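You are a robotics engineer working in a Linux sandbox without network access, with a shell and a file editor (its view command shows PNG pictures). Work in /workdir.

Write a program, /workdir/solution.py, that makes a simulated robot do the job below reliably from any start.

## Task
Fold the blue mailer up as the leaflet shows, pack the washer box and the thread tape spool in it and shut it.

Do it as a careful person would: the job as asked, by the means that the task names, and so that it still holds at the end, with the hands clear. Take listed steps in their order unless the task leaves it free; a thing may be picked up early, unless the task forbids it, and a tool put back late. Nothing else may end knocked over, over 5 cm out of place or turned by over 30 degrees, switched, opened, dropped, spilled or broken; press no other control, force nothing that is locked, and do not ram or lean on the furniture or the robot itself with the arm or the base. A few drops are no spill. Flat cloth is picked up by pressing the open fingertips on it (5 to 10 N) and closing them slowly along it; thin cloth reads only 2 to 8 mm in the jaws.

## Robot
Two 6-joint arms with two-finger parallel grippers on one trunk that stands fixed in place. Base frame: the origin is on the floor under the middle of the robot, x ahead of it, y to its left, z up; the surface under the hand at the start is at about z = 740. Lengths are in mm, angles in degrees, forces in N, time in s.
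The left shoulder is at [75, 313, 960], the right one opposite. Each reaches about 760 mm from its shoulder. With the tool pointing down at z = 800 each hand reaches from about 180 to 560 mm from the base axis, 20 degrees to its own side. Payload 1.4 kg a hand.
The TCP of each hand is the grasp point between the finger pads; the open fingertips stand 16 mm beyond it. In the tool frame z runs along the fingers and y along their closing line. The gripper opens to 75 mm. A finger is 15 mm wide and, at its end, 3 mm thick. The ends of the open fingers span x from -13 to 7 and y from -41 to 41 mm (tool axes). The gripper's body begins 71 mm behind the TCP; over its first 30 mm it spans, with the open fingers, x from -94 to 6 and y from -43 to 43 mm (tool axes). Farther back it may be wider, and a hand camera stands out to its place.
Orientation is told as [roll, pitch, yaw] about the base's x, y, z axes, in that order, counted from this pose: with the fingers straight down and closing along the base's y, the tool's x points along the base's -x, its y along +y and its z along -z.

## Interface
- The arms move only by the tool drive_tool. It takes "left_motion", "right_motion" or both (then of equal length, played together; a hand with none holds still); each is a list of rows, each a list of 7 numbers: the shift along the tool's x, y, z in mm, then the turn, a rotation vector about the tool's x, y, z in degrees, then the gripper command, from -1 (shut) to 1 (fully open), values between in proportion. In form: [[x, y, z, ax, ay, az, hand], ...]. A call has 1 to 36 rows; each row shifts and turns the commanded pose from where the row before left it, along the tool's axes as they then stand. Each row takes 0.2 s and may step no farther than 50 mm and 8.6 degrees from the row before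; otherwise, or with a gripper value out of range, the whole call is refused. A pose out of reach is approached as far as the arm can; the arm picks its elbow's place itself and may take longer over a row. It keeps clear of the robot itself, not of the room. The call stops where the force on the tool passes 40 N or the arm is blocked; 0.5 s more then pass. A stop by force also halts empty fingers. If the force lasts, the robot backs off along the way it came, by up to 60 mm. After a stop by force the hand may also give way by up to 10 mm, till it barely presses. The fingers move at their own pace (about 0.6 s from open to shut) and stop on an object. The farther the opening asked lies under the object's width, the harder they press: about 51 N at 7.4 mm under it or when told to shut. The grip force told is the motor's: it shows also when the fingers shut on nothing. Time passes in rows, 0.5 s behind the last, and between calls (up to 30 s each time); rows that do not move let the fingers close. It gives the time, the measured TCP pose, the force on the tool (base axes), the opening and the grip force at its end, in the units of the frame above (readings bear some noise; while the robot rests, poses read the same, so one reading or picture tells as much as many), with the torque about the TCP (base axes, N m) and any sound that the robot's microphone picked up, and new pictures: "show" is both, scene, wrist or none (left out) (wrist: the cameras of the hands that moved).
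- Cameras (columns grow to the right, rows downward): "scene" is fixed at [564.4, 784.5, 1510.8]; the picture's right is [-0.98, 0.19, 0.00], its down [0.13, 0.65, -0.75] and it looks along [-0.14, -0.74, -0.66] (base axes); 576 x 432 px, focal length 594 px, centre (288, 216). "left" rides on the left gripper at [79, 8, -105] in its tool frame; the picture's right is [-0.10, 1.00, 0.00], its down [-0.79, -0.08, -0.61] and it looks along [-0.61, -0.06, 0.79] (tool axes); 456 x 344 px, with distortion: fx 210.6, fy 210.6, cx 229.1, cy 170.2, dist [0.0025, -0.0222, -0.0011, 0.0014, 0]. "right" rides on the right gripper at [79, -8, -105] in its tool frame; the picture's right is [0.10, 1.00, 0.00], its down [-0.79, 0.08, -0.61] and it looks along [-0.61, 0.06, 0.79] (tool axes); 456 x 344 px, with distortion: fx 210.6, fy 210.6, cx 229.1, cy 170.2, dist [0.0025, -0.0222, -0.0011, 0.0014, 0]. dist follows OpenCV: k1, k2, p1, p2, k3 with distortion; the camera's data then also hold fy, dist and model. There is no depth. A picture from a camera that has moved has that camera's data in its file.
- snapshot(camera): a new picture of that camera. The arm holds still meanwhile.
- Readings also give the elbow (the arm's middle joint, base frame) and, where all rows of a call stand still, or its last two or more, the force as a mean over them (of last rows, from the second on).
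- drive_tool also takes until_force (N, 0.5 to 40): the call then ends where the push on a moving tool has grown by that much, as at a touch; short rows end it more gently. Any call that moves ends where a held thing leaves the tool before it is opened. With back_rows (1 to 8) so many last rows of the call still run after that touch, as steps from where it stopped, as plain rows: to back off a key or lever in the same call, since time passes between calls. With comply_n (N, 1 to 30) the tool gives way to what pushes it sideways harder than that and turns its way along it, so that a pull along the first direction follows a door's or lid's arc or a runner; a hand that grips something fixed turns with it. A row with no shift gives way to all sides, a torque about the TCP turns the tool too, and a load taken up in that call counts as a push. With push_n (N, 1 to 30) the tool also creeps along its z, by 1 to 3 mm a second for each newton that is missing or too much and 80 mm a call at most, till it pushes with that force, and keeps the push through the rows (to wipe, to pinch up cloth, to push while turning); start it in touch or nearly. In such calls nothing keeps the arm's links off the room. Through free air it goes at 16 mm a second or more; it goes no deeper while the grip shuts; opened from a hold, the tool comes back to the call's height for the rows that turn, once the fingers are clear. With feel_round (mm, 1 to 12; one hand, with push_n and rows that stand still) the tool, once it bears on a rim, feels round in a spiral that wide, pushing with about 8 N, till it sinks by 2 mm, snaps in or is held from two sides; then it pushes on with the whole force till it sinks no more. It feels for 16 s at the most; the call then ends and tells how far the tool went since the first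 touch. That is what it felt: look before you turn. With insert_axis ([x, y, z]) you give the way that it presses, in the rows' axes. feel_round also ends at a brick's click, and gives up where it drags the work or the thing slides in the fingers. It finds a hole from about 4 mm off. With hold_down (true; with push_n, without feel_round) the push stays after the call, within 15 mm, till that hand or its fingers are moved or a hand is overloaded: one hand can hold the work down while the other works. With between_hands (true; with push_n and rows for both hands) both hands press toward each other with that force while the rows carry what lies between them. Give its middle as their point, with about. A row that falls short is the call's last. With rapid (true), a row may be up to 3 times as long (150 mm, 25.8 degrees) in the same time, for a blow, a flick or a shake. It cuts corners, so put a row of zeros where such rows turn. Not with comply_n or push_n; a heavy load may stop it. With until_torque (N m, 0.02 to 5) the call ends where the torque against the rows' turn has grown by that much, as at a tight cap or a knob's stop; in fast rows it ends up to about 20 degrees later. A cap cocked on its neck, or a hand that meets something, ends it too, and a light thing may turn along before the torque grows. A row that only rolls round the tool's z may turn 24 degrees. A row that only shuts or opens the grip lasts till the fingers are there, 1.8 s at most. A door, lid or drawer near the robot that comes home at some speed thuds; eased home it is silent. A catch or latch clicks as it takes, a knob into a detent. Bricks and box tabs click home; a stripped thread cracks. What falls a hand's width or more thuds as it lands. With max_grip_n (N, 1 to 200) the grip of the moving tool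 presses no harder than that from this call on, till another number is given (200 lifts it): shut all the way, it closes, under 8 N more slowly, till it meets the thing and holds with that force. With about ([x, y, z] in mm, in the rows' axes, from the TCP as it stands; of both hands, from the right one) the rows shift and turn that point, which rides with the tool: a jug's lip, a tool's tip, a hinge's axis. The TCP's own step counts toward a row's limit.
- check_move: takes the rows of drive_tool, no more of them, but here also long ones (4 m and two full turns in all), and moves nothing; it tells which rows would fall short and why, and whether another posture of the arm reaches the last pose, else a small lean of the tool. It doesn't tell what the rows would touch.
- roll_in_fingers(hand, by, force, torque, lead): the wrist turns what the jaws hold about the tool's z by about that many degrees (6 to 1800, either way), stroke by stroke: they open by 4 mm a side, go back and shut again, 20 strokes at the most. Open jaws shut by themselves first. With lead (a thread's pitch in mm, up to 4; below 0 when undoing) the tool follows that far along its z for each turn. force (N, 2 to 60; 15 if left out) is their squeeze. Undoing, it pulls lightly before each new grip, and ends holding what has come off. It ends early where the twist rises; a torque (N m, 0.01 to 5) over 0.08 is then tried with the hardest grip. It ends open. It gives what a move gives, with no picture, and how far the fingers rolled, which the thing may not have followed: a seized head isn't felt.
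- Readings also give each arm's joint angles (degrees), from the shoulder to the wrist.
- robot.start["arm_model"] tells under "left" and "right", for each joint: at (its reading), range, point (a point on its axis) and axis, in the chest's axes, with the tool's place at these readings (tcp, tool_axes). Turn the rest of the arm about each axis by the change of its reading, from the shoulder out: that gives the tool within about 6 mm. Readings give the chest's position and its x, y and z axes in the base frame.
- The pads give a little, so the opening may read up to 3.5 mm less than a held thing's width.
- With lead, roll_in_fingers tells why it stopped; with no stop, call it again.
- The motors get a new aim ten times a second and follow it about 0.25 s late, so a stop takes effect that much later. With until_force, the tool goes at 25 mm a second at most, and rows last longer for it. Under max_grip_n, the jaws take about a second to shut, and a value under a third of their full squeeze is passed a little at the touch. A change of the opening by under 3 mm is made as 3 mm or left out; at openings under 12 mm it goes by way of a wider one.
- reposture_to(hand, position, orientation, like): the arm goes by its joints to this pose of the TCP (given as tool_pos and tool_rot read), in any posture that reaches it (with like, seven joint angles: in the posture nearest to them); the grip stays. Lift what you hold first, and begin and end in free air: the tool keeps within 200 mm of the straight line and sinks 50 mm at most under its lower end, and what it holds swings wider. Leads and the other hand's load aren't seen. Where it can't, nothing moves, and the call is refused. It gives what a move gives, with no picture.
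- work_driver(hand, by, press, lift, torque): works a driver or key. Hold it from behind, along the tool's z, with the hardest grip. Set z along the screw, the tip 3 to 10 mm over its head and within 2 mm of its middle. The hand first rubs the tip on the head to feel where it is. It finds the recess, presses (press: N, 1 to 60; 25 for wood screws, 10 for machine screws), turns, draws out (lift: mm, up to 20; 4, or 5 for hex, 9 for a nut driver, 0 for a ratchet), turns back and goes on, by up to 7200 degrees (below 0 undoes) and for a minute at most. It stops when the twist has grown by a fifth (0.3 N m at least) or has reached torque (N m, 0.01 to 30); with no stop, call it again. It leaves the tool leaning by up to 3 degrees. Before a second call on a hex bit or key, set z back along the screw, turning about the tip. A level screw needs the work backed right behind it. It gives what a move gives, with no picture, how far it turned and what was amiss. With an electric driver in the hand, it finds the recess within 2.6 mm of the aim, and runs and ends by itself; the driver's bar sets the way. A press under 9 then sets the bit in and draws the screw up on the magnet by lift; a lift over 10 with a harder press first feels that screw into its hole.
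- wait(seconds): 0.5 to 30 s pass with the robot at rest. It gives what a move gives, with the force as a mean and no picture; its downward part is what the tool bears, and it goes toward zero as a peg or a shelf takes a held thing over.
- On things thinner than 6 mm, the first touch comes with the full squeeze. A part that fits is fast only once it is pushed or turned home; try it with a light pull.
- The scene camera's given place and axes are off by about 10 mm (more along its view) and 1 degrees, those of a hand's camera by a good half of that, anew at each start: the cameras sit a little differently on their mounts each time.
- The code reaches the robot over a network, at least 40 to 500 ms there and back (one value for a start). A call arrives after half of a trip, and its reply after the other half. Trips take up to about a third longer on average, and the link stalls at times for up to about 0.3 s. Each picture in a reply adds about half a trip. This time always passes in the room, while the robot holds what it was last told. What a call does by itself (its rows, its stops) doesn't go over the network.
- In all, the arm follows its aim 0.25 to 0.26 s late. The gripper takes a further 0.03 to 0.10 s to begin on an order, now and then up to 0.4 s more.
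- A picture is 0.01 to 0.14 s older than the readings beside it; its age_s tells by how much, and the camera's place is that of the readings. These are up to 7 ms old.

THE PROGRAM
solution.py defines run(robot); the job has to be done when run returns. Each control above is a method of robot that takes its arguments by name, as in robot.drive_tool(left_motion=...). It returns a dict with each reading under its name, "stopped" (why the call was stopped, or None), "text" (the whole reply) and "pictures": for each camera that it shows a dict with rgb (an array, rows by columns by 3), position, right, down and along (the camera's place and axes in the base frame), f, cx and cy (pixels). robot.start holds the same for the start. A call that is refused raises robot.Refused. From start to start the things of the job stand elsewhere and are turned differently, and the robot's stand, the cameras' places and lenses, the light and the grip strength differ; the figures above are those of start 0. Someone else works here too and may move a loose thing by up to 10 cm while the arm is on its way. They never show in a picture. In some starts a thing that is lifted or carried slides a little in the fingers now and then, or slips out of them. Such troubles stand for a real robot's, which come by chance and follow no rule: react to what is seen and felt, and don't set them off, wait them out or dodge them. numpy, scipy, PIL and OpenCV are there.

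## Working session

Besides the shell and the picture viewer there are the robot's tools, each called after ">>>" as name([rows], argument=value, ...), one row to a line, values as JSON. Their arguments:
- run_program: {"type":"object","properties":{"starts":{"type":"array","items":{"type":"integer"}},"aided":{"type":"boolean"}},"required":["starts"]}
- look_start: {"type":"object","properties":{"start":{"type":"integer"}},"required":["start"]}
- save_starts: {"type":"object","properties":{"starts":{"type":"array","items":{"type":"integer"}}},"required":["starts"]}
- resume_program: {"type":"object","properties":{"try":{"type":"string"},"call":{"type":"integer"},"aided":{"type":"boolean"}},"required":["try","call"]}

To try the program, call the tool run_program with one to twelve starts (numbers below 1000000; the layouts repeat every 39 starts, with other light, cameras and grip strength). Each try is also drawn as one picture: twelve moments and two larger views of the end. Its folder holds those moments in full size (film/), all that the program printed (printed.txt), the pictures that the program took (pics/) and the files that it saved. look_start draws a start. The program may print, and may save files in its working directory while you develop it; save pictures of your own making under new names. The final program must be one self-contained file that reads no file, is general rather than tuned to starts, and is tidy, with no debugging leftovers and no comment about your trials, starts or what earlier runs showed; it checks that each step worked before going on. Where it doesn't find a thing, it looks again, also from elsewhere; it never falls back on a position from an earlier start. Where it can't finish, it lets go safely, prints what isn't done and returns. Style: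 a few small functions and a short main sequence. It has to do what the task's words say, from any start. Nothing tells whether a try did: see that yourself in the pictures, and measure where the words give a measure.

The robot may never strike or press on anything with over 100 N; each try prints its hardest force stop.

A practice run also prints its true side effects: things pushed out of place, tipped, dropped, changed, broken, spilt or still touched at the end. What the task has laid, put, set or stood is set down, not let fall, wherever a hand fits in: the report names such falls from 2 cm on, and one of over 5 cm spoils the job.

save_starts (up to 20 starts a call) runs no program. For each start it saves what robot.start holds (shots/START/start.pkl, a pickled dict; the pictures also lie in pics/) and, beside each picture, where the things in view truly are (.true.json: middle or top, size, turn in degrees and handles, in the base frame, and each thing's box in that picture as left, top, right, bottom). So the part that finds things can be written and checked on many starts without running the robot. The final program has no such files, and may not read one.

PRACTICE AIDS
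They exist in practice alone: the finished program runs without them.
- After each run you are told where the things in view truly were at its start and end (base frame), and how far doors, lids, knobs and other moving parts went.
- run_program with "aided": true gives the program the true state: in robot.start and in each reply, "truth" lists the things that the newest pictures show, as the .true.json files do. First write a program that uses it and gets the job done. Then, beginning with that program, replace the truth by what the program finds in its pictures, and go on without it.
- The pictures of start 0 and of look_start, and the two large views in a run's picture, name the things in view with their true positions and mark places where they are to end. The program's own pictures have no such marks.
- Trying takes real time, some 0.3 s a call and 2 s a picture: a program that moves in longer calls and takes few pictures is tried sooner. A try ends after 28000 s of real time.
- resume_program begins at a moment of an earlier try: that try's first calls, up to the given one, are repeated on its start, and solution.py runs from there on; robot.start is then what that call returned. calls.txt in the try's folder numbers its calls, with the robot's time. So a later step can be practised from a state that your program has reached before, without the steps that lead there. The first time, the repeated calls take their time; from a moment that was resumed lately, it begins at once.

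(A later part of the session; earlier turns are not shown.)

View /workdir/tmp/mont0.png

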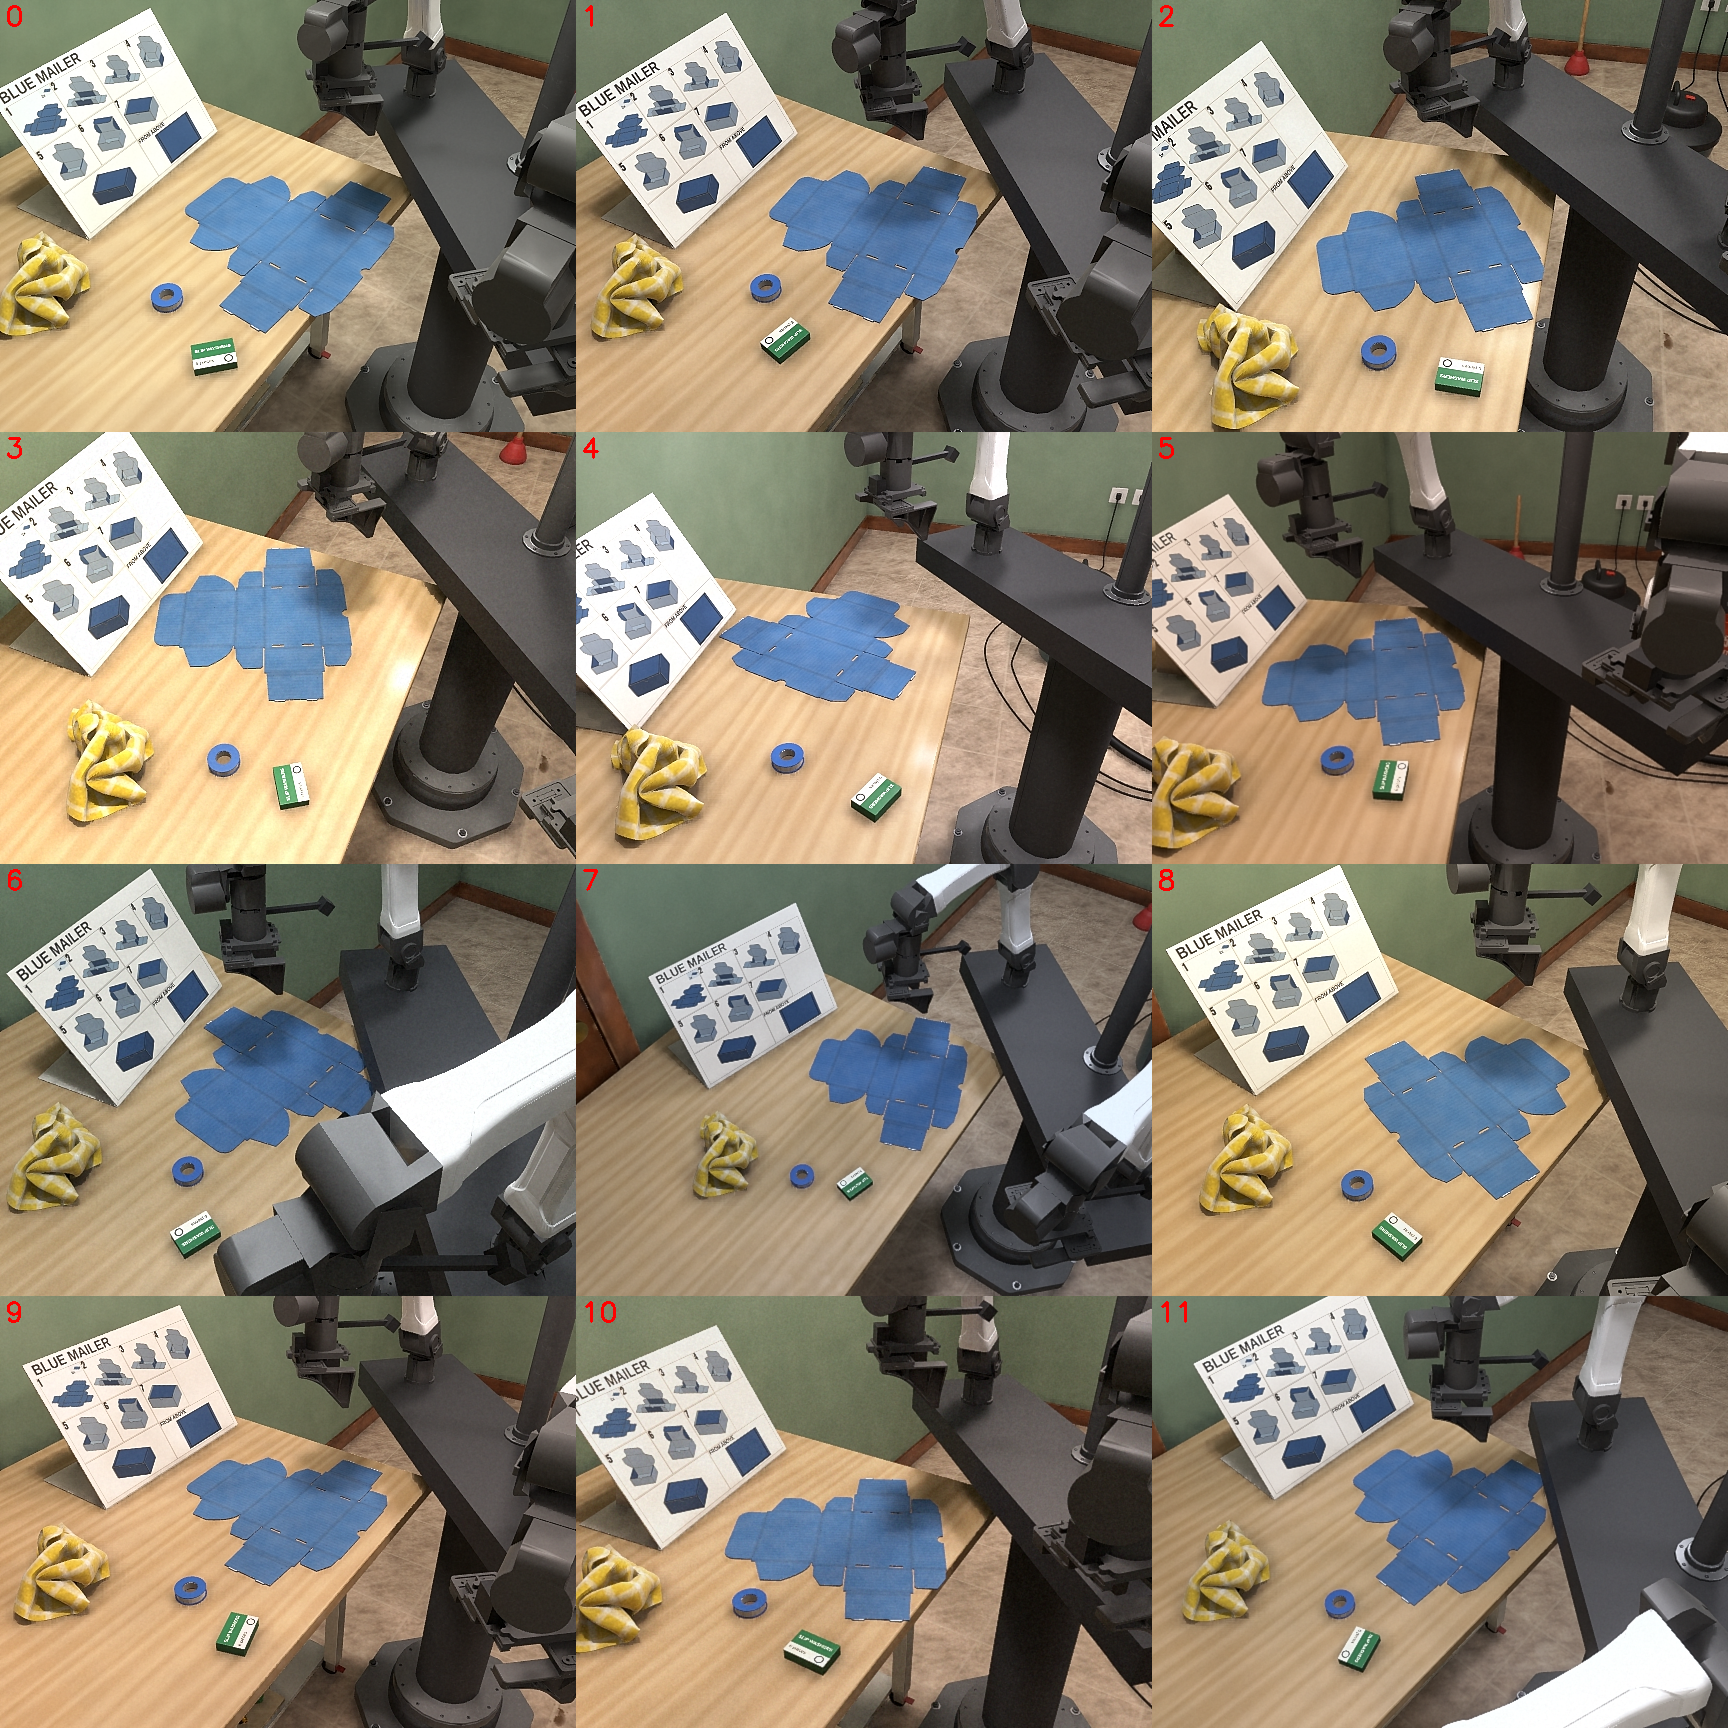

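View /workdir/tmp/mont12.png

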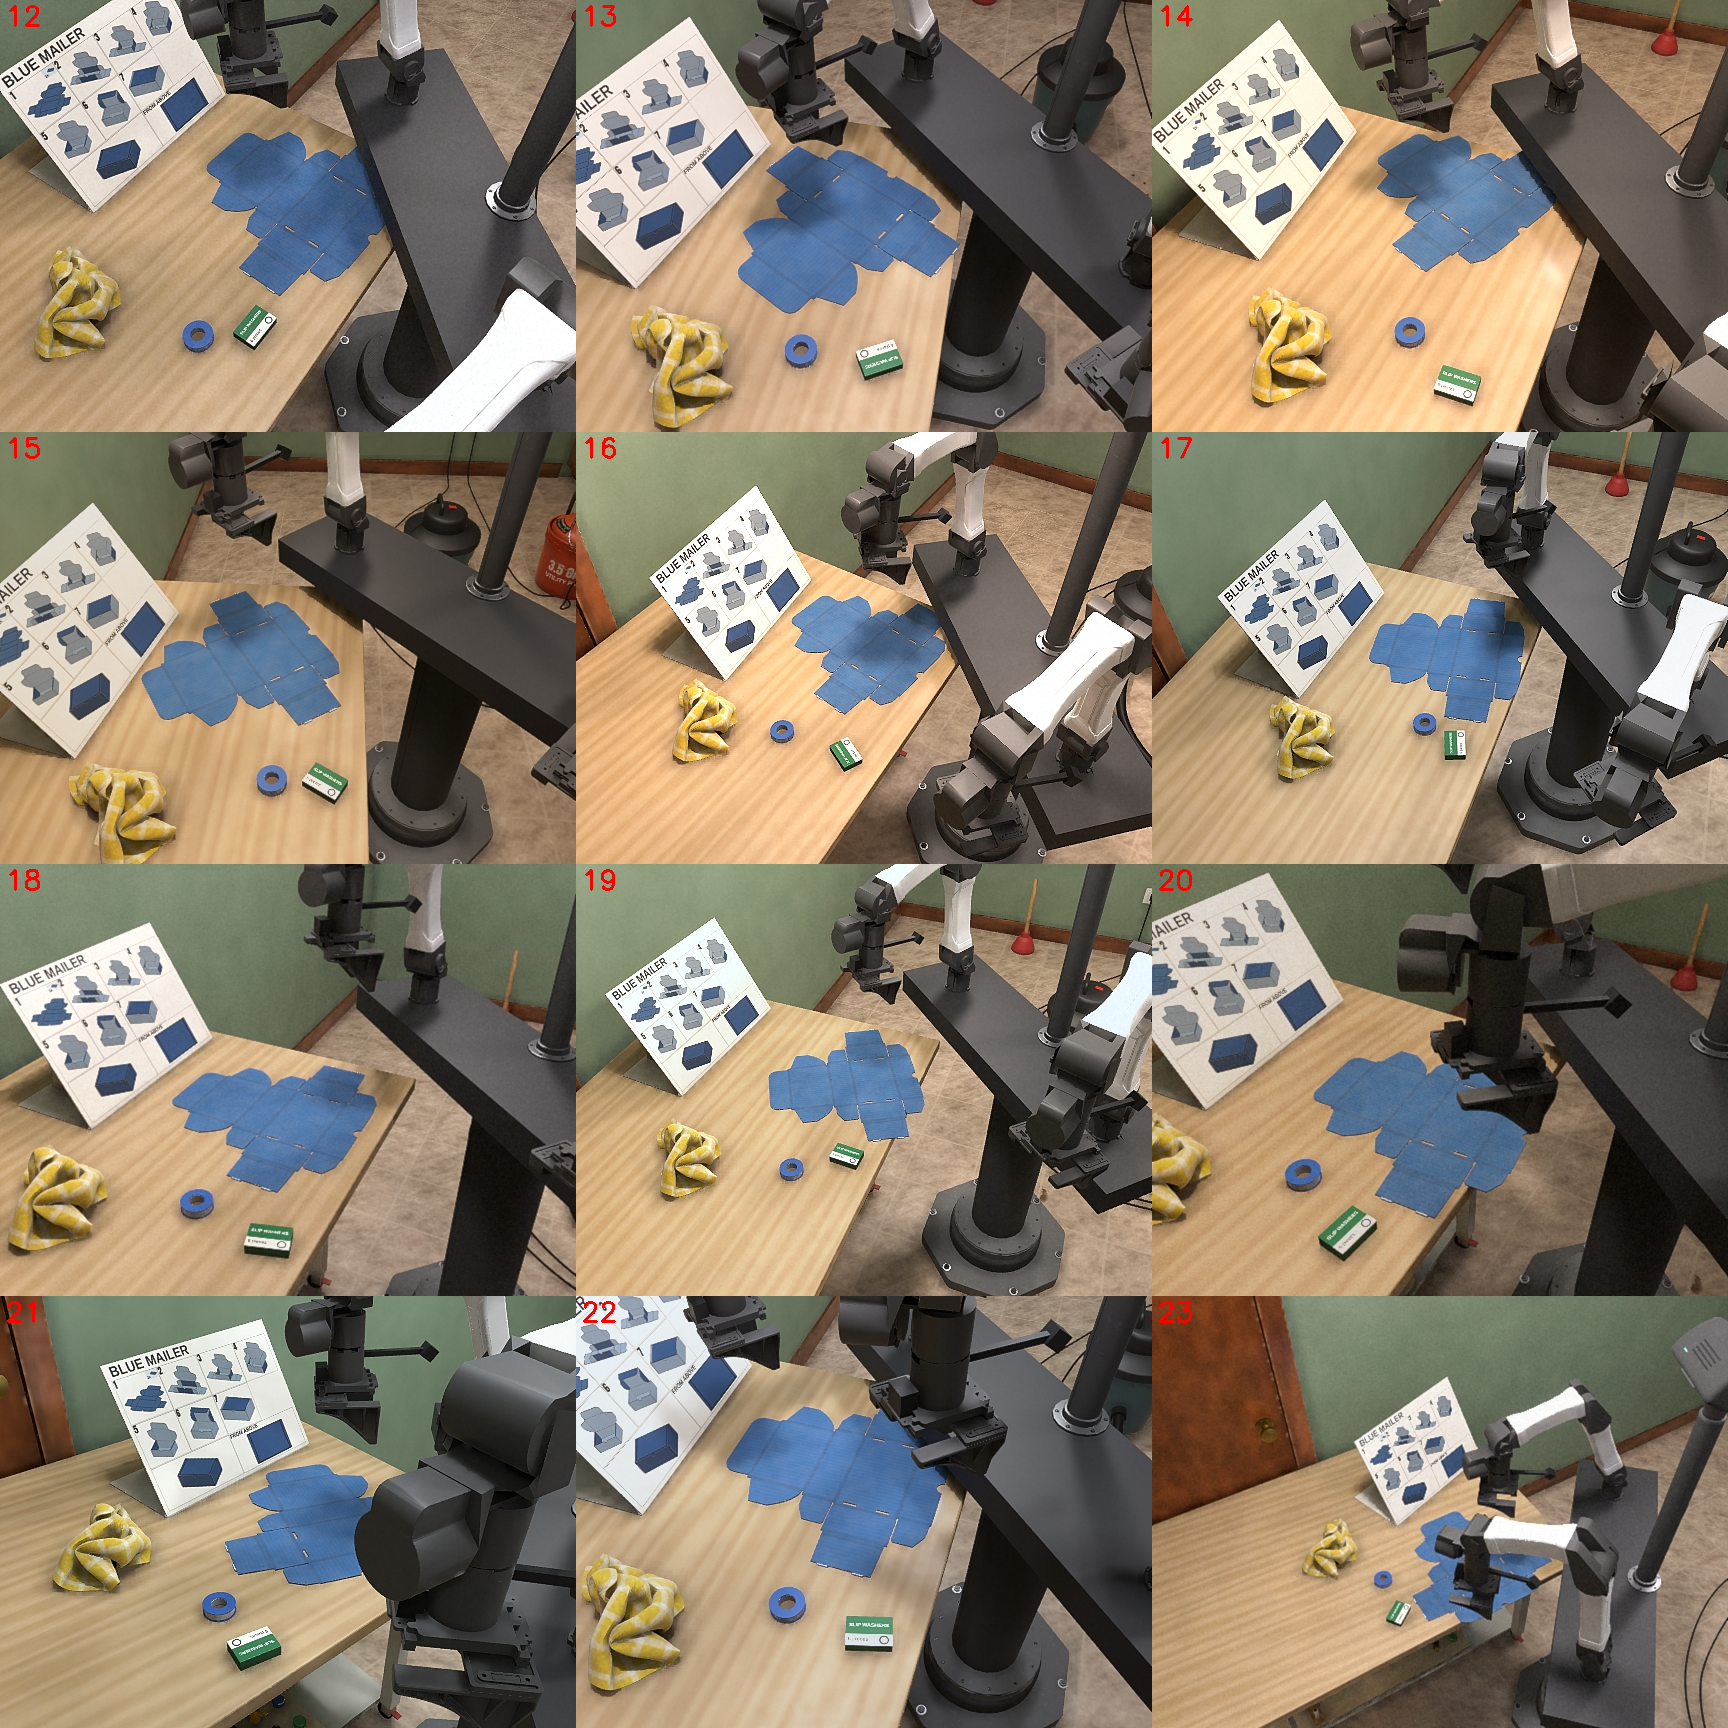

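View /workdir/tmp/mont24.png

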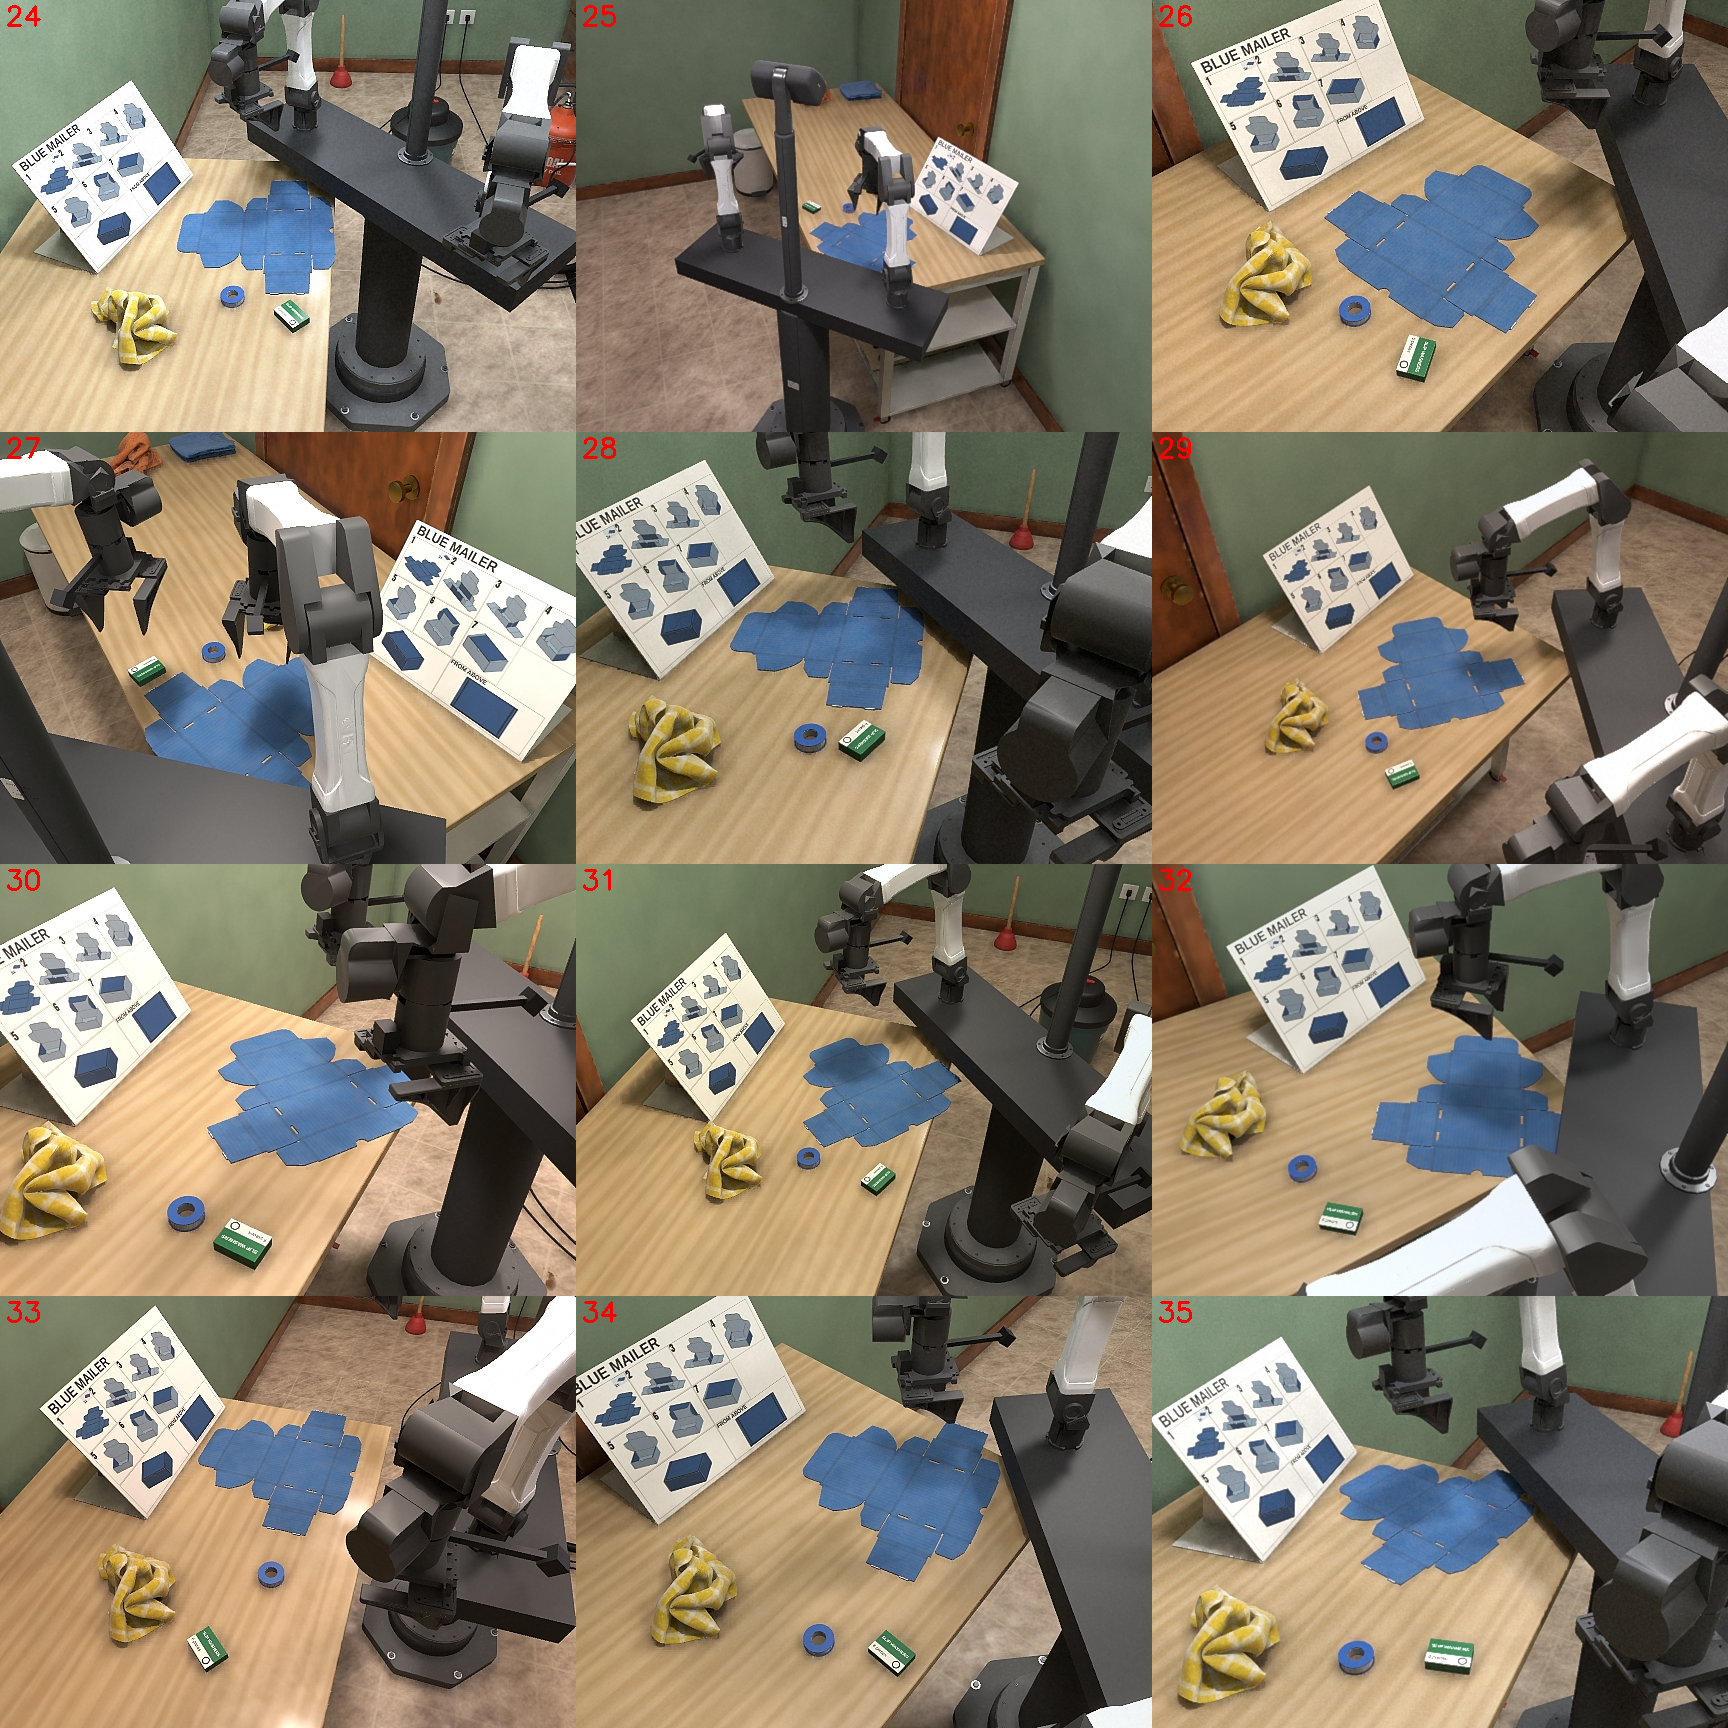

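```bash
cd /workdir; python3 - <<'E'
import json,pickle,numpy as np,collections
acc=collections.defaultdict(list)
for i in range(39):
    T={}
    for c in ['scene','left','right']:
        for t in json.load(open(f'/workdir/shots/{i}/pics/000_{c}.true.json'))['things']: T.setdefault(t['name'],t)
    m=T['blue mailer']; a=np.radians(m['yaw']); c=np.array(m['centre'])
    R=np.array([[np.cos(a),np.sin(a),0],[-np.sin(a),np.cos(a),0],[0,0,1]])
    for n,t in T.items():
        if n.startswith('blue mailer ') and 'pivot' in t:
            acc[n].append(np.r_[R@(np.array(t['centre'])-c),R@(np.array(t['pivot'])-c),R@np.array(t['axis']),R@(np.array(t['handles'][0])-c) if 'handles' in t else [0,0,0],t['now'],t['shut_open']])
        if n=='blue mailer inside': acc[n].append(np.r_[R@(np.array(t['top'])-c),t['size']])
np.set_printoptions(precision=1,suppress=True,linewidth=200)
for n,v in acc.items(): print(n.ljust(32),len(v),np.mean(v,0))
E
```

```text
blue mailer inside               39 [  0.1   4.    2.  132.   81. ]
blue mailer right outer wall     38 [117.5  -0.    0.   88.3   0.    0.   -0.   -1.    0.    0.    0.    0.    0.   90.    0. ]
blue mailer right wall top       36 [150.   -0.1   0.  146.3   0.    0.    0.   -1.    0.    0.    0.    0.    0.   90.    0. ]
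blue mailer right front ear      32 [108.6 -81.6   0.   85.  -83.7   0.   -0.   -1.    0.  126.8 -77.8   0.    0.   90.    0. ]
blue mailer right inner wall     34 [181.6   0.1   0.  153.1  -0.    0.   -0.   -1.    0.  202.3  -0.    0.    0.   90.    0. ]
blue mailer right back ear       37 [108.6  81.6   0.   84.8  83.7   0.    0.   -1.    0.  127.   77.7   0.    0.   90.    0. ]
blue mailer front wall           36 [ -0.1 -82.7   0.    0.  -53.8   0.   -1.   -0.    0.    0.    0.    0.    0.   90.    0. ]
blue mailer back wall            38 [ 0.  83.2  0.  -0.  53.9  0.   1.   0.   0.   0.   0.   0.   0.  90.   0. ]
blue mailer right lid wing       33 [ 98.1 165.1   0.   76.9 162.9   0.    0.   -1.    0.  117.9 176.    0.    0.   90.    0. ]
blue mailer lid                  32 [ -0.1 164.5   0.   -0.1 111.9   0.    1.    0.    0.    0.    0.    0.    0.   90.    0. ]
blue mailer left front ear       28 [-108.7  -81.6    0.   -85.   -83.6    0.     0.     1.     0.  -126.9  -77.6    0.     0.    90.     0. ]
blue mailer left outer wall      33 [-117.4   -0.     0.   -88.2   -0.     0.     0.     1.     0.     0.     0.     0.     0.    90.     0. ]
blue mailer left back ear        36 [-108.5   81.7    0.   -84.9   83.8    0.    -0.     1.     0.  -126.8   77.7    0.     0.    90.     0. ]
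blue mailer left wall top        16 [-149.9    0.     0.  -146.1    0.2    0.     0.     1.     0.     0.     0.     0.     0.    90.     0. ]
blue mailer left inner wall      7 [-181.6    0.6    0.  -153.3    0.5    0.     0.     1.     0.  -202.5    0.4    0.     0.    90.     0. ]
blue mailer tuck flap            9 [ -0.6 242.2   0.   -0.6 216.6   0.    1.    0.    0.   -0.4 260.    0.    0.   90.    0. ]
blue mailer left lid wing        15 [ -98.2  164.9    0.   -77.2  162.8    0.    -0.     1.     0.  -118.1  175.8    0.     0.    90.     0. ]
```

```bash
cd /workdir; cat > tmp/rect.py <<'E'
import json,pickle,numpy as np,cv2
def truth(i):
    T={}
    for c in ['scene','left','right']:
        for t in json.load(open(f'/workdir/shots/{i}/pics/000_{c}.true.json'))['things']: T.setdefault(t['name'],t)
    return T
def proj(p,P):
    d=P-p['position']; x=d@p['right']/(d@p['along']); y=d@p['down']/(d@p['along'])
    if 'dist' in p:
        k1,k2,p1,p2,k3=p['dist']; r2=x*x+y*y; g=1+k1*r2+k2*r2**2+k3*r2**3
        x,y=x*g+2*p1*x*y+p2*(r2+2*x*x), y*g+p1*(r2+2*y*y)+2*p2*x*y
    return np.stack([p['cx']+p['f']*x,p['cy']+p.get('fy',p['f'])*y],-1)
if __name__=='__main__':
  S=2.4
  xs,ys=np.meshgrid(np.arange(-240,240,1/S),np.arange(290,-140,-1/S))
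  ref=None;acc=[]
  for i in [0,1,2,3,4,5,8,9,10,13,15,18,26,34,30]:
    s=pickle.load(open(f'shots/{i}/start.pkl','rb')); m=truth(i)['blue mailer']; a=np.radians(m['yaw'])
    P=np.stack([m['centre'][0]+xs*np.cos(a)-ys*np.sin(a),m['centre'][1]+xs*np.sin(a)+ys*np.cos(a),xs*0+742],-1)
    uv=proj(s['pictures']['scene'],P).astype(np.float32)
    im=cv2.remap(s['pictures']['scene']['rgb'],uv[...,0],uv[...,1],cv2.INTER_CUBIC)
    f=im.astype(np.float32); b=np.clip((f[...,2]-f[...,0])/(f.sum(-1)+10)*5,-.5,.5)
    if ref is None: ref=b; H=np.eye(3,dtype=np.float32)
    else:
        H=np.eye(3,dtype=np.float32)
        for g in (61,21,5):
            _,H=cv2.findTransformECC(cv2.GaussianBlur(ref,(g,g),0),cv2.GaussianBlur(b,(g,g),0),H,cv2.MOTION_HOMOGRAPHY,(3,40,1e-5))
    acc.append(cv2.warpPerspective(f,H,f.shape[1::-1],flags=cv2.WARP_INVERSE_MAP|cv2.INTER_CUBIC)); print(i,np.round(H[:2].ravel(),3))
  out=np.mean(acc,0).clip(0,255).astype(np.uint8)
  cv2.imwrite('tmp/blank_avg.png',out[...,::-1])
E
python3 tmp/rect.py
```

```text
0 [1. 0. 0. 0. 1. 0.]
1 [ 1.0000e+00  7.0000e-03  7.2616e+01 -1.8000e-02  9.7200e-01  2.1769e+01]
2 [ 9.7600e-01 -7.0000e-03 -3.0368e+01  2.6000e-02  9.5800e-01  5.5808e+01]
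3 [ 1.0640e+00  1.0000e-03  7.4831e+01  2.1000e-02  1.0250e+00 -1.8850e+01]
4 [ 9.9500e-01  1.4000e-02  4.2940e+00 -1.6000e-02  9.8700e-01  4.2579e+01]
5 [ 9.9300e-01  3.0000e-02  1.3661e+01 -1.7000e-02  9.6900e-01  2.7272e+01]
8 [ 1.0040e+00  7.0000e-03  8.4960e+00 -1.1000e-02  9.8000e-01  8.0035e+01]
9 [ 1.0380e+00 -3.0000e-03  9.6893e+01 -2.7000e-02  1.0270e+00 -7.5482e+01]
10 [ 1.0500e+00  5.0000e-03  3.2582e+01 -5.0000e-03  1.0310e+00 -4.1707e+01]
13 [ 9.7400e-01  1.5000e-02  4.4066e+01 -2.0000e-02  9.5300e-01 -7.0940e+00]
15 [ 9.6500e-01  2.6000e-02 -9.2880e+00 -1.8000e-02  9.7100e-01  2.5098e+01]
18 [ 9.3000e-01  1.9000e-02 -9.3525e+01  4.0000e-03  9.3500e-01  7.8491e+01]
26 [ 1.0070e+00  5.0000e-03 -3.2920e+01  5.0000e-03  9.8300e-01  2.3303e+01]
34 [ 9.8400e-01  7.0000e-03  2.8590e+01 -7.0000e-03  9.7100e-01  3.8058e+01]
30 [ 9.8600e-01 -2.7000e-02  3.4324e+01  5.1000e-02  9.9200e-01  2.7910e+01]
```

View /workdir/tmp/blank_avg.png

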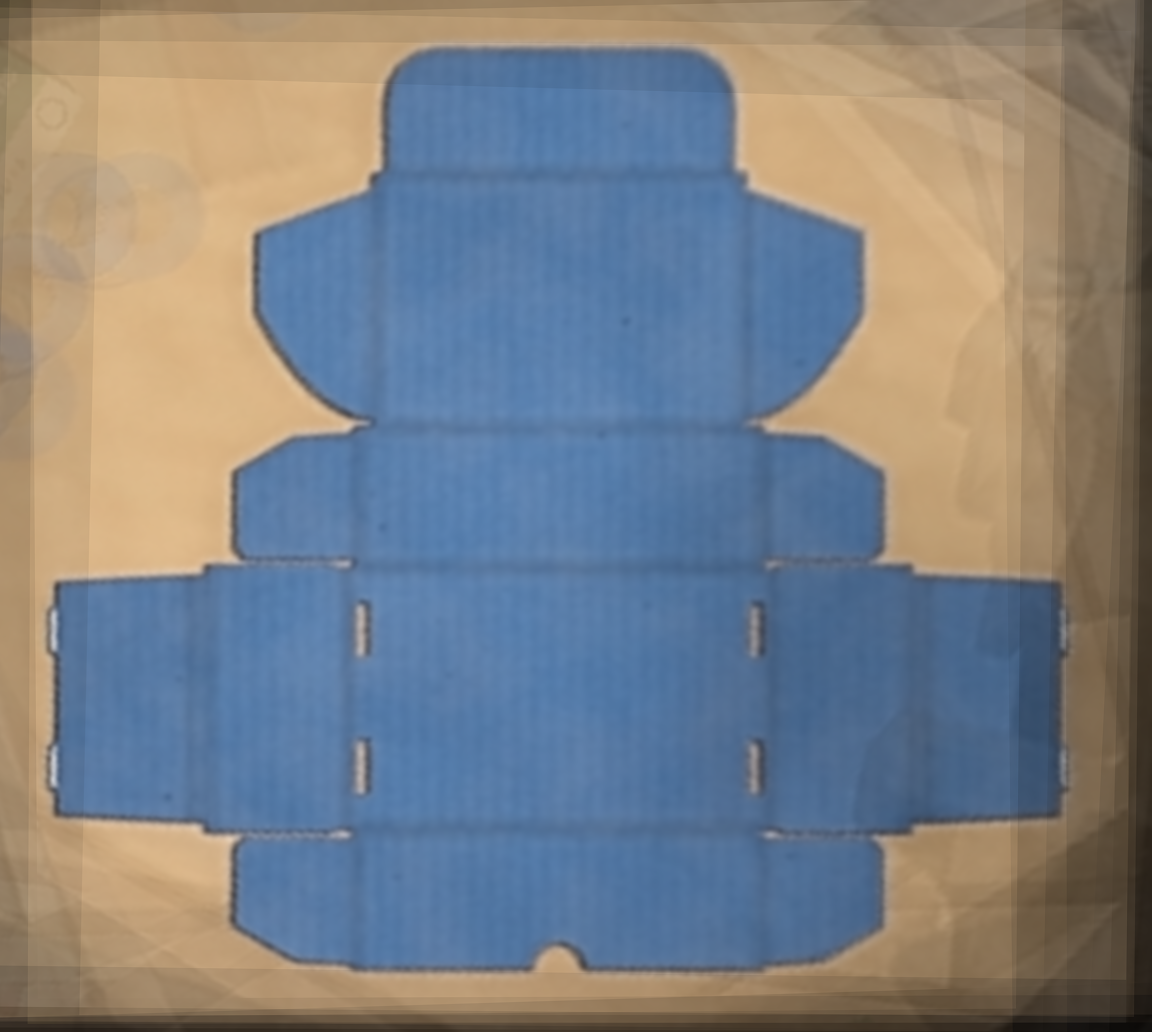

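```bash
mkdir -p /workdir/dev && cd /workdir/dev && cat > kin.py <<'E'
import pickle,numpy as np
from scipy.spatial.transform import Rotation as Rot
np.set_printoptions(precision=1,suppress=True,linewidth=200)
for i in (0,5,20):
  s=pickle.load(open(f'/workdir/shots/{i}/start.pkl','rb'))
  for h in ('left','right'):
    m=s['arm_model'][h]
    P=np.array(m['point']);A=np.array(m['axis']);tcp=np.array(m['tcp']);T=np.array(m['tool_axes']).T
    zero=[0,0,0,90,0,90,0]
    for j in range(7):
        if j==2: continue
        R=Rot.from_rotvec(A[j]*np.radians(zero[j]-m['at'][j])).as_matrix()
        o=P[j].copy()
        P[j+1:]=(P[j+1:]-o)@R.T+o; A[j+1:]=A[j+1:]@R.T; tcp=R@(tcp-o)+o; T=R@T
    print(i,h,P.tolist() and np.round(P,1).tolist(),np.round(A,2).tolist(),tcp,np.round(T,3).tolist(),s['chest position'])
E
python3 kin.py
cat > lib0.py <<'E'
import numpy as np, cv2, pickle
from scipy.spatial.transform import Rotation as Rot
np.set_printoptions(precision=1,suppress=True,linewidth=200)
R0=np.diag([-1.,1.,-1.])
def rpy(r,p,y): return Rot.from_euler('xyz',[r,p,y],degrees=True).as_matrix()@R0
def torpy(R): return Rot.from_matrix(R@R0).as_euler('xyz',degrees=True)
class Bot:
    def __init__(s,robot):
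        s.r=robot; s.last=robot.start
        s.cmd={h:s.pose(h) for h in ('left','right')}
        s.grip={h:s.last[h+'_opening']/37.5-1 for h in ('left','right')}
    def pose(s,h): return np.array(s.last[h+'_tool_pos'],float),rpy(*s.last[h+'_tool_rot'])
    def rows(s,h,way,step=30,ang=7,grip=None):
        p,R=s.cmd[h]; out=[]
        if grip is not None: s.grip[h]=grip
        for q,Q in way:
            q=np.array(q,float); Q=R if Q is None else Q
            w=Rot.from_matrix(R.T@Q).as_rotvec()
            n=int(max(1,np.ceil(np.linalg.norm(q-p)/step),np.ceil(np.degrees(np.linalg.norm(w))/ang)))
            d=(q-p)/n; dR=Rot.from_rotvec(w/n).as_matrix()
            for i in range(n):
                out.append([*(R.T@d),*np.degrees(w/n),s.grip[h]]); R=R@dR
            p=q
        s.cmd[h]=(p,R); return [[float(v) for v in r] for r in out]
    def go(s,h,p,R=None,step=30,grip=None,tag='',**k): return s.path(h,[(p,R)],step,grip,tag,**k)
    def path(s,h,way,step=30,grip=None,tag='',**k):
        rows=s.rows(h,way,step,grip=grip)
        for i in range(0,len(rows),36):
            kk=dict(k)
            if i+36<len(rows): kk.pop('show',None)
            s.last=s.r.drive_tool(**{h+'_motion':rows[i:i+36]},**kk)
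            if s.last['stopped']: break
        s.rep(h,tag); return s.last
    def rep(s,h,tag=''):
        p,R=s.pose(h); c,C=s.cmd[h]
        print(tag,h[0],'t%.1f'%s.last['time_s'],'p',p,'err',p-c,np.degrees(Rot.from_matrix(R@C.T).as_rotvec()),'F',s.last[h+'_contact_force'],'o',s.last[h+'_opening'],s.last['stopped'] or '')
    def hinges(s,rep=None):
        rep=rep or s.last
        T=rep.get('truth') or []
        if isinstance(T,dict): T=T.get('things',T)
        print('   ',{t['name'].replace('blue mailer ',''):t['now'] for t in T if 'now' in t and abs(t['now'])>0.5},[(t['centre'],t['yaw'],t['tilt']) for t in T if t['name']=='blue mailer'])
E
cat > e1.py <<'E'
def run(robot):
    b=Bot(robot)
    print(type(robot.start.get('truth')), str(robot.start.get('truth'))[:300])
    print([m for m in dir(robot) if not m.startswith('_')])
    p,R=b.cmd['right']
    for i in range(3): b.go('right',p,tag='still')
    print(b.last['text']); print(b.last.keys())
    for i in range(3): b.go('right',p+[0,0,-20*(i+1)],tag='down')
    for i in range(4): b.go('right',p+[2*(i+1),0,-60],tag='small x')
    for i in range(4): b.go('right',p+[8,2*(i+1),-60],tag='small y')
    for i in range(4): b.go('right',p+[8,8,-60+2*(i+1)],tag='small z')
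    b.go('right',[380,-20,880],rpy(0,0,0),show='both')
    b.go('right',[380,-20,820],rpy(0,0,-45),show='both')
    b.go('right',[400,-200,900],rpy(0,-30,-45),show='both')
    b.go('right',[380,-50,900],rpy(0,0,0),show='both',grip=-1)
    b.go('left',[380,130,880],rpy(0,-30,-90),show='both')
    r=robot.snapshot(camera='left'); print(r['text'], r.keys())
    b.go('right',[380,-50,900],rpy(0,0,90),show='both',grip=0)
    robot.snapshot(camera='left')
    b.go('right',[380,-50,900],rpy(0,0,45),show='both',grip=1)
    robot.snapshot(camera='left')
    print(robot.check_move(right_motion=[[0,0,-500,0,0,0,1]]))
E
cat lib0.py e1.py > ../solution.py
```

```text
0 left [[60.0, 300.0, -40.9], [80.0, 300.0, -0.0], [80.0, 300.0, -0.0], [79.9, 300.0, 264.0], [325.0, 300.0, 324.0], [399.0, 300.1, 363.4], [434.3, 300.1, 324.0]] [[0.0, 0.0, -1.0], [-0.0, 1.0, 0.0], [0.0, 0.0, 0.0], [-0.0, 1.0, 0.0], [-0.0, 1.0, 0.0], [-0.0, -0.0, 1.0], [-1.0, -0.0, -0.0]] [565.3 300.  280. ] [[0.0, -0.0, 1.0], [-0.0, 1.0, 0.0], [-1.0, -0.0, 0.0]] [-0.2, 0.0, 960.1]
0 right [[60.0, -300.0, -40.9], [80.0, -300.0, -0.0], [80.0, -300.0, -0.0], [80.0, -300.0, 264.0], [325.0, -299.9, 324.0], [398.9, -300.0, 363.5], [434.3, -300.0, 324.0]] [[0.0, 0.0, 1.0], [0.0, 1.0, 0.0], [0.0, 0.0, 0.0], [0.0, 1.0, 0.0], [0.0, 1.0, 0.0], [0.0, -0.0, -1.0], [1.0, 0.0, 0.0]] [ 565.3 -300.   280.1] [[0.0, 0.0, 1.0], [-0.0, 1.0, 0.0], [-1.0, -0.0, 0.0]] [-0.2, 0.0, 960.1]
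5 left [[60.0, 300.0, -40.9], [80.0, 300.0, 0.0], [80.0, 300.0, 0.0], [80.1, 300.0, 264.0], [325.0, 300.0, 324.0], [399.0, 300.0, 363.6], [434.3, 300.0, 324.0]] [[0.0, 0.0, -1.0], [-0.0, 1.0, 0.0], [0.0, 0.0, 0.0], [-0.0, 1.0, -0.0], [-0.0, 1.0, 0.0], [-0.0, -0.0, 1.0], [-1.0, -0.0, -0.0]] [565.3 300.  280.1] [[0.0, -0.0, 1.0], [0.0, 1.0, 0.0], [-1.0, 0.0, 0.0]] [0.1, 0.0, 960.1]
5 right [[60.0, -300.0, -40.9], [80.0, -300.0, -0.0], [80.0, -300.0, -0.0], [80.0, -300.0, 264.0], [324.9, -300.0, 324.0], [398.9, -300.0, 363.6], [434.2, -300.0, 324.1]] [[0.0, 0.0, 1.0], [0.0, 1.0, 0.0], [0.0, 0.0, 0.0], [0.0, 1.0, -0.0], [0.0, 1.0, -0.0], [-0.0, 0.0, -1.0], [1.0, -0.0, -0.0]] [ 565.3 -300.   280. ] [[-0.0, 0.0, 1.0], [-0.0, 1.0, -0.0], [-1.0, -0.0, -0.0]] [0.1, 0.0, 960.1]
20 left [[60.0, 300.0, -40.9], [80.0, 300.0, 0.0], [80.0, 300.0, 0.0], [80.0, 300.0, 264.1], [325.0, 300.0, 324.0], [399.0, 300.0, 363.5], [434.3, 300.0, 324.0]] [[0.0, 0.0, -1.0], [0.0, 1.0, 0.0], [0.0, 0.0, 0.0], [0.0, 1.0, 0.0], [0.0, 1.0, 0.0], [-0.0, 0.0, 1.0], [-1.0, 0.0, -0.0]] [565.4 299.9 280. ] [[0.0, 0.0, 1.0], [-0.0, 1.0, -0.0], [-1.0, -0.0, 0.0]] [-0.0, -0.0, 960.0]
20 right [[60.0, -300.0, -40.9], [79.9, -300.0, 0.0], [79.9, -300.0, 0.0], [80.0, -300.0, 264.0], [325.0, -300.0, 324.0], [399.0, -300.0, 363.5], [434.3, -300.0, 324.0]] [[0.0, 0.0, 1.0], [0.0, 1.0, 0.0], [0.0, 0.0, 0.0], [0.0, 1.0, 0.0], [0.0, 1.0, 0.0], [-0.0, 0.0, -1.0], [1.0, -0.0, -0.0]] [ 565.3 -300.   279.9] [[0.0, 0.0, 1.0], [-0.0, 1.0, -0.0], [-1.0, -0.0, -0.0]] [-0.0, -0.0, 960.0]
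```

>>> run_program(starts=[0], aided=true)

```text
start 0: the program ran to its end; ended at 31 s after 29 calls; force stops 0; side effects: none; picture: runs/003_start0/film.png
truly, at the start (base frame, mm): blue mailer middle [364.0, 16.0, 741.0], turned -137.0 degrees; washer box middle [567.0, 229.0, 749.0], turned -178.0 degrees; blue mailer inside top [366.0, 13.0, 743.0], turned -137.0 degrees; thread tape spool middle [633.0, 96.0, 748.0], turned 35.0 degrees; blue mailer right outer wall middle [278.0, -65.0, 741.0], turned to -0.0 degrees (shut 90.0, open 0.0); blue mailer right wall top middle [254.0, -87.0, 741.0], turned to 0.0 degrees (shut 90.0, open 0.0); blue mailer right front ear middle [229.0, 1.0, 741.0], turned to -0.0 degrees (shut 90.0, open 0.0); blue mailer right inner wall middle [231.0, -109.0, 741.0], turned to 0.0 degrees (shut 90.0, open 0.0); blue mailer right back ear middle [340.0, -118.0, 741.0], turned to 0.0 degrees (shut 90.0, open 0.0); blue mailer front wall middle [307.0, 76.0, 741.0], turned to -0.0 degrees (shut 90.0, open 0.0); blue mailer back wall middle [421.0, -45.0, 741.0], turned to -0.0 degrees (shut 90.0, open 0.0); blue mailer right lid wing middle [405.0, -172.0, 741.0], turned to 0.0 degrees (shut 90.0, open 0.0); blue mailer lid middle [476.0, -104.0, 741.0], turned to -0.0 degrees (shut 90.0, open 0.0); blue mailer left front ear middle [387.0, 149.0, 741.0], turned to -0.0 degrees (shut 90.0, open 0.0); blue mailer left outer wall middle [449.0, 96.0, 741.0], turned to -0.0 degrees (shut 90.0, open 0.0); blue mailer left back ear middle [499.0, 30.0, 741.0], turned to 0.0 degrees (shut 90.0, open 0.0)
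truly, at the end (base frame, mm): blue mailer middle [364.0, 16.0, 741.0], turned -137.0 degrees; washer box middle [567.0, 229.0, 749.0], turned -178.0 degrees; blue mailer inside top [366.0, 13.0, 743.0], turned -137.0 degrees; thread tape spool middle [633.0, 96.0, 748.0], turned 35.0 degrees; blue mailer left front ear middle [387.0, 149.0, 741.0], turned to -0.0 degrees (shut 90.0, open 0.0); blue mailer left outer wall middle [449.0, 96.0, 741.0], turned to -0.0 degrees (shut 90.0, open 0.0); blue mailer back wall middle [421.0, -45.0, 741.0], turned to -0.0 degrees (shut 90.0, open 0.0); blue mailer front wall middle [307.0, 76.0, 741.0], turned to -0.0 degrees (shut 90.0, open 0.0); blue mailer left wall top middle [473.0, 118.0, 741.0], turned to 0.0 degrees (shut 90.0, open 0.0); blue mailer right back ear middle [340.0, -118.0, 741.0], turned to 0.0 degrees (shut 90.0, open 0.0); blue mailer left inner wall middle [496.0, 140.0, 741.0], turned to 0.0 degrees (shut 90.0, open 0.0); blue mailer right outer wall middle [278.0, -65.0, 741.0], turned to -0.0 degrees (shut 90.0, open 0.0); blue mailer lid middle [476.0, -104.0, 741.0], turned to -0.0 degrees (shut 90.0, open 0.0); blue mailer right lid wing middle [405.0, -172.0, 741.0], turned to 0.0 degrees (shut 90.0, open 0.0); blue mailer right wall top middle [254.0, -87.0, 741.0], turned to 0.0 degrees (shut 90.0, open 0.0); blue mailer left back ear middle [499.0, 30.0, 741.0], turned to 0.0 degrees (shut 90.0, open 0.0)
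truly, parts that move: blue mailer right outer wall turns from 90 (shut) to 0 (open) degrees: -0 at the start, -0 to -0 on the way, -0 at the end; blue mailer right wall top turns from 90 (shut) to 0 (open) degrees: 0 at the start, 0 to 0 on the way, 0 at the end; blue mailer right front ear turns from 90 (shut) to 0 (open) degrees: -0 at the start, -0 to -0 on the way, -0 at the end; blue mailer right inner wall turns from 90 (shut) to 0 (open) degrees: 0 at the start, 0 to 0 on the way, 0 at the end; blue mailer right back ear turns from 90 (shut) to 0 (open) degrees: 0 at the start, 0 to 0 on the way, 0 at the end; blue mailer front wall turns from 90 (shut) to 0 (open) degrees: -0 at the start, -0 to -0 on the way, -0 at the end; blue mailer back wall turns from 90 (shut) to 0 (open) degrees: -0 at the start, -0 to -0 on the way, -0 at the end; blue mailer right lid wing turns from 90 (shut) to 0 (open) degrees: 0 at the start, 0 to 0 on the way, 0 at the end
.0, 'tilt': 0, 'foot_top_z': [740.0, 756.0]}, {'name': 'blue mailer left front ear', 'centre': [387.0, 149.0, 741.0], 'handles': [[403.0, 159.0, 741.0]], 'moves': 'turns', 'axis': [0.68, -0.73, 0.0], 'pivot': [368.0, 135.0, 741.0], 'now': -0.0, 'shut_open': [90.0, 0.0]}, {'name': 'blue mailer left outer wall', 'centre': [449.0, 96.0, 741.0], 'moves': 'turns', 'axis': [0.68, -0.73, 0.0], 'pivot': [428.0, 76.0, 741.0], 'now': -0.0, 'shut_open': [90.0, 0.0]}, {'name': 'blue mailer back wall', 'centre': [421.0, -45.0, 741.0], 'moves': 'turns', 'axis': [-0.73, -0.68, 0.0], 'pivot': [401.0, -24.0, 741.0], 'now': -0.0, 'shut_open': [90.0, 0.0]}, {'name': 'blue mailer front wall', 'centre': [307.0, 76.0, 741.0], 'moves': 'turns', 'axis': [0.73, 0.68, 0.0], 'pivot': [327.0, 55.0, 741.0], 'now': -0.0, 'shut_open': [90.0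, 0.0]}, {'name': 'blue mailer left wall top', 'centre': [473.0, 118.0, 741.0], 'moves': 'turns', 'axis': [0.68, -0.73, 0.0], 'pivot': [470.0, 116.0, 741.0], 'now': 0.0, 'shut_open': [90.0, 0.0]}, {'name': 'blue mailer right back ear', 'centre': [340.0, -118.0, 741.0], 'handles': [[324.0, -128.0, 741.0]], 'moves': 'turns', 'axis': [-0.68, 0.73, 0.0], 'pivot': [359.0, -104.0, 741.0], 'now': 0.0, 'shut_open': [90.0, 0.0]}, {'name': 'blue mailer left inner wall', 'centre': [496.0, 140.0, 741.0], 'handles': [[511.0, 154.0, 741.0]], 'moves': 'turns', 'axis': [0.68, -0.73, 0.0], 'pivot': [475.0, 120.0, 741.0], 'now': 0.0, 'shut_open': [90.0, 0.0]}, {'name': 'blue mailer right outer wall', 'centre': [278.0, -65.0, 741.0], 'moves': 'turns', 'axis': [-0.68, 0.73, 0.0], 'pivot': [299.0, -45.0, 741.0], 'now': -0.0, 'shut_open': [90.0, 0.0]}, {'name': 'blue mailer lid', 'centre': [476.0, -104.0, 741.0], 'moves': 'turns', 'axis': [-0.73, -0.68, 0.0], 'pivot': [440.0, -66.0, 741.0], 'now': -0.0, 'shut_open': [90.0, 0.0]}, {'name': 'blue mailer right lid wing', 'centre': [405.0, -172.0, 741.0], 'handles': [[398.0, -193.0, 741.0]], 'moves': 'turns', 'axis': [-0.68, 0.73, 0.0], 'pivot': [419.0, -156.0, 741.0], 'now': 0.0, 'shut_open': [90.0, 0.0]}, {'name': 'blue mailer right wall top', 'centre': [254.0, -87.0, 741.0], 'moves': 'turns', 'axis': [-0.68, 0.73, 0.0], 'pivot': [257.0, -85.0, 741.0], 'now': 0.0, 'shut_open': [90.0, 0.0]}, {'name': 'blue mailer left back ear', 'centre': [499.0, 30.0, 741.0], 'handles': [[509.0, 46.0, 741.0]], 'moves': 'turns', 'axis': [0.68, -0.73, 0.0], 'pivot': [483.0, 13.0, 741.0], 'now': 0.0, 'shut_open': [90.0, 0.0]}], 'pictures': {}}
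```

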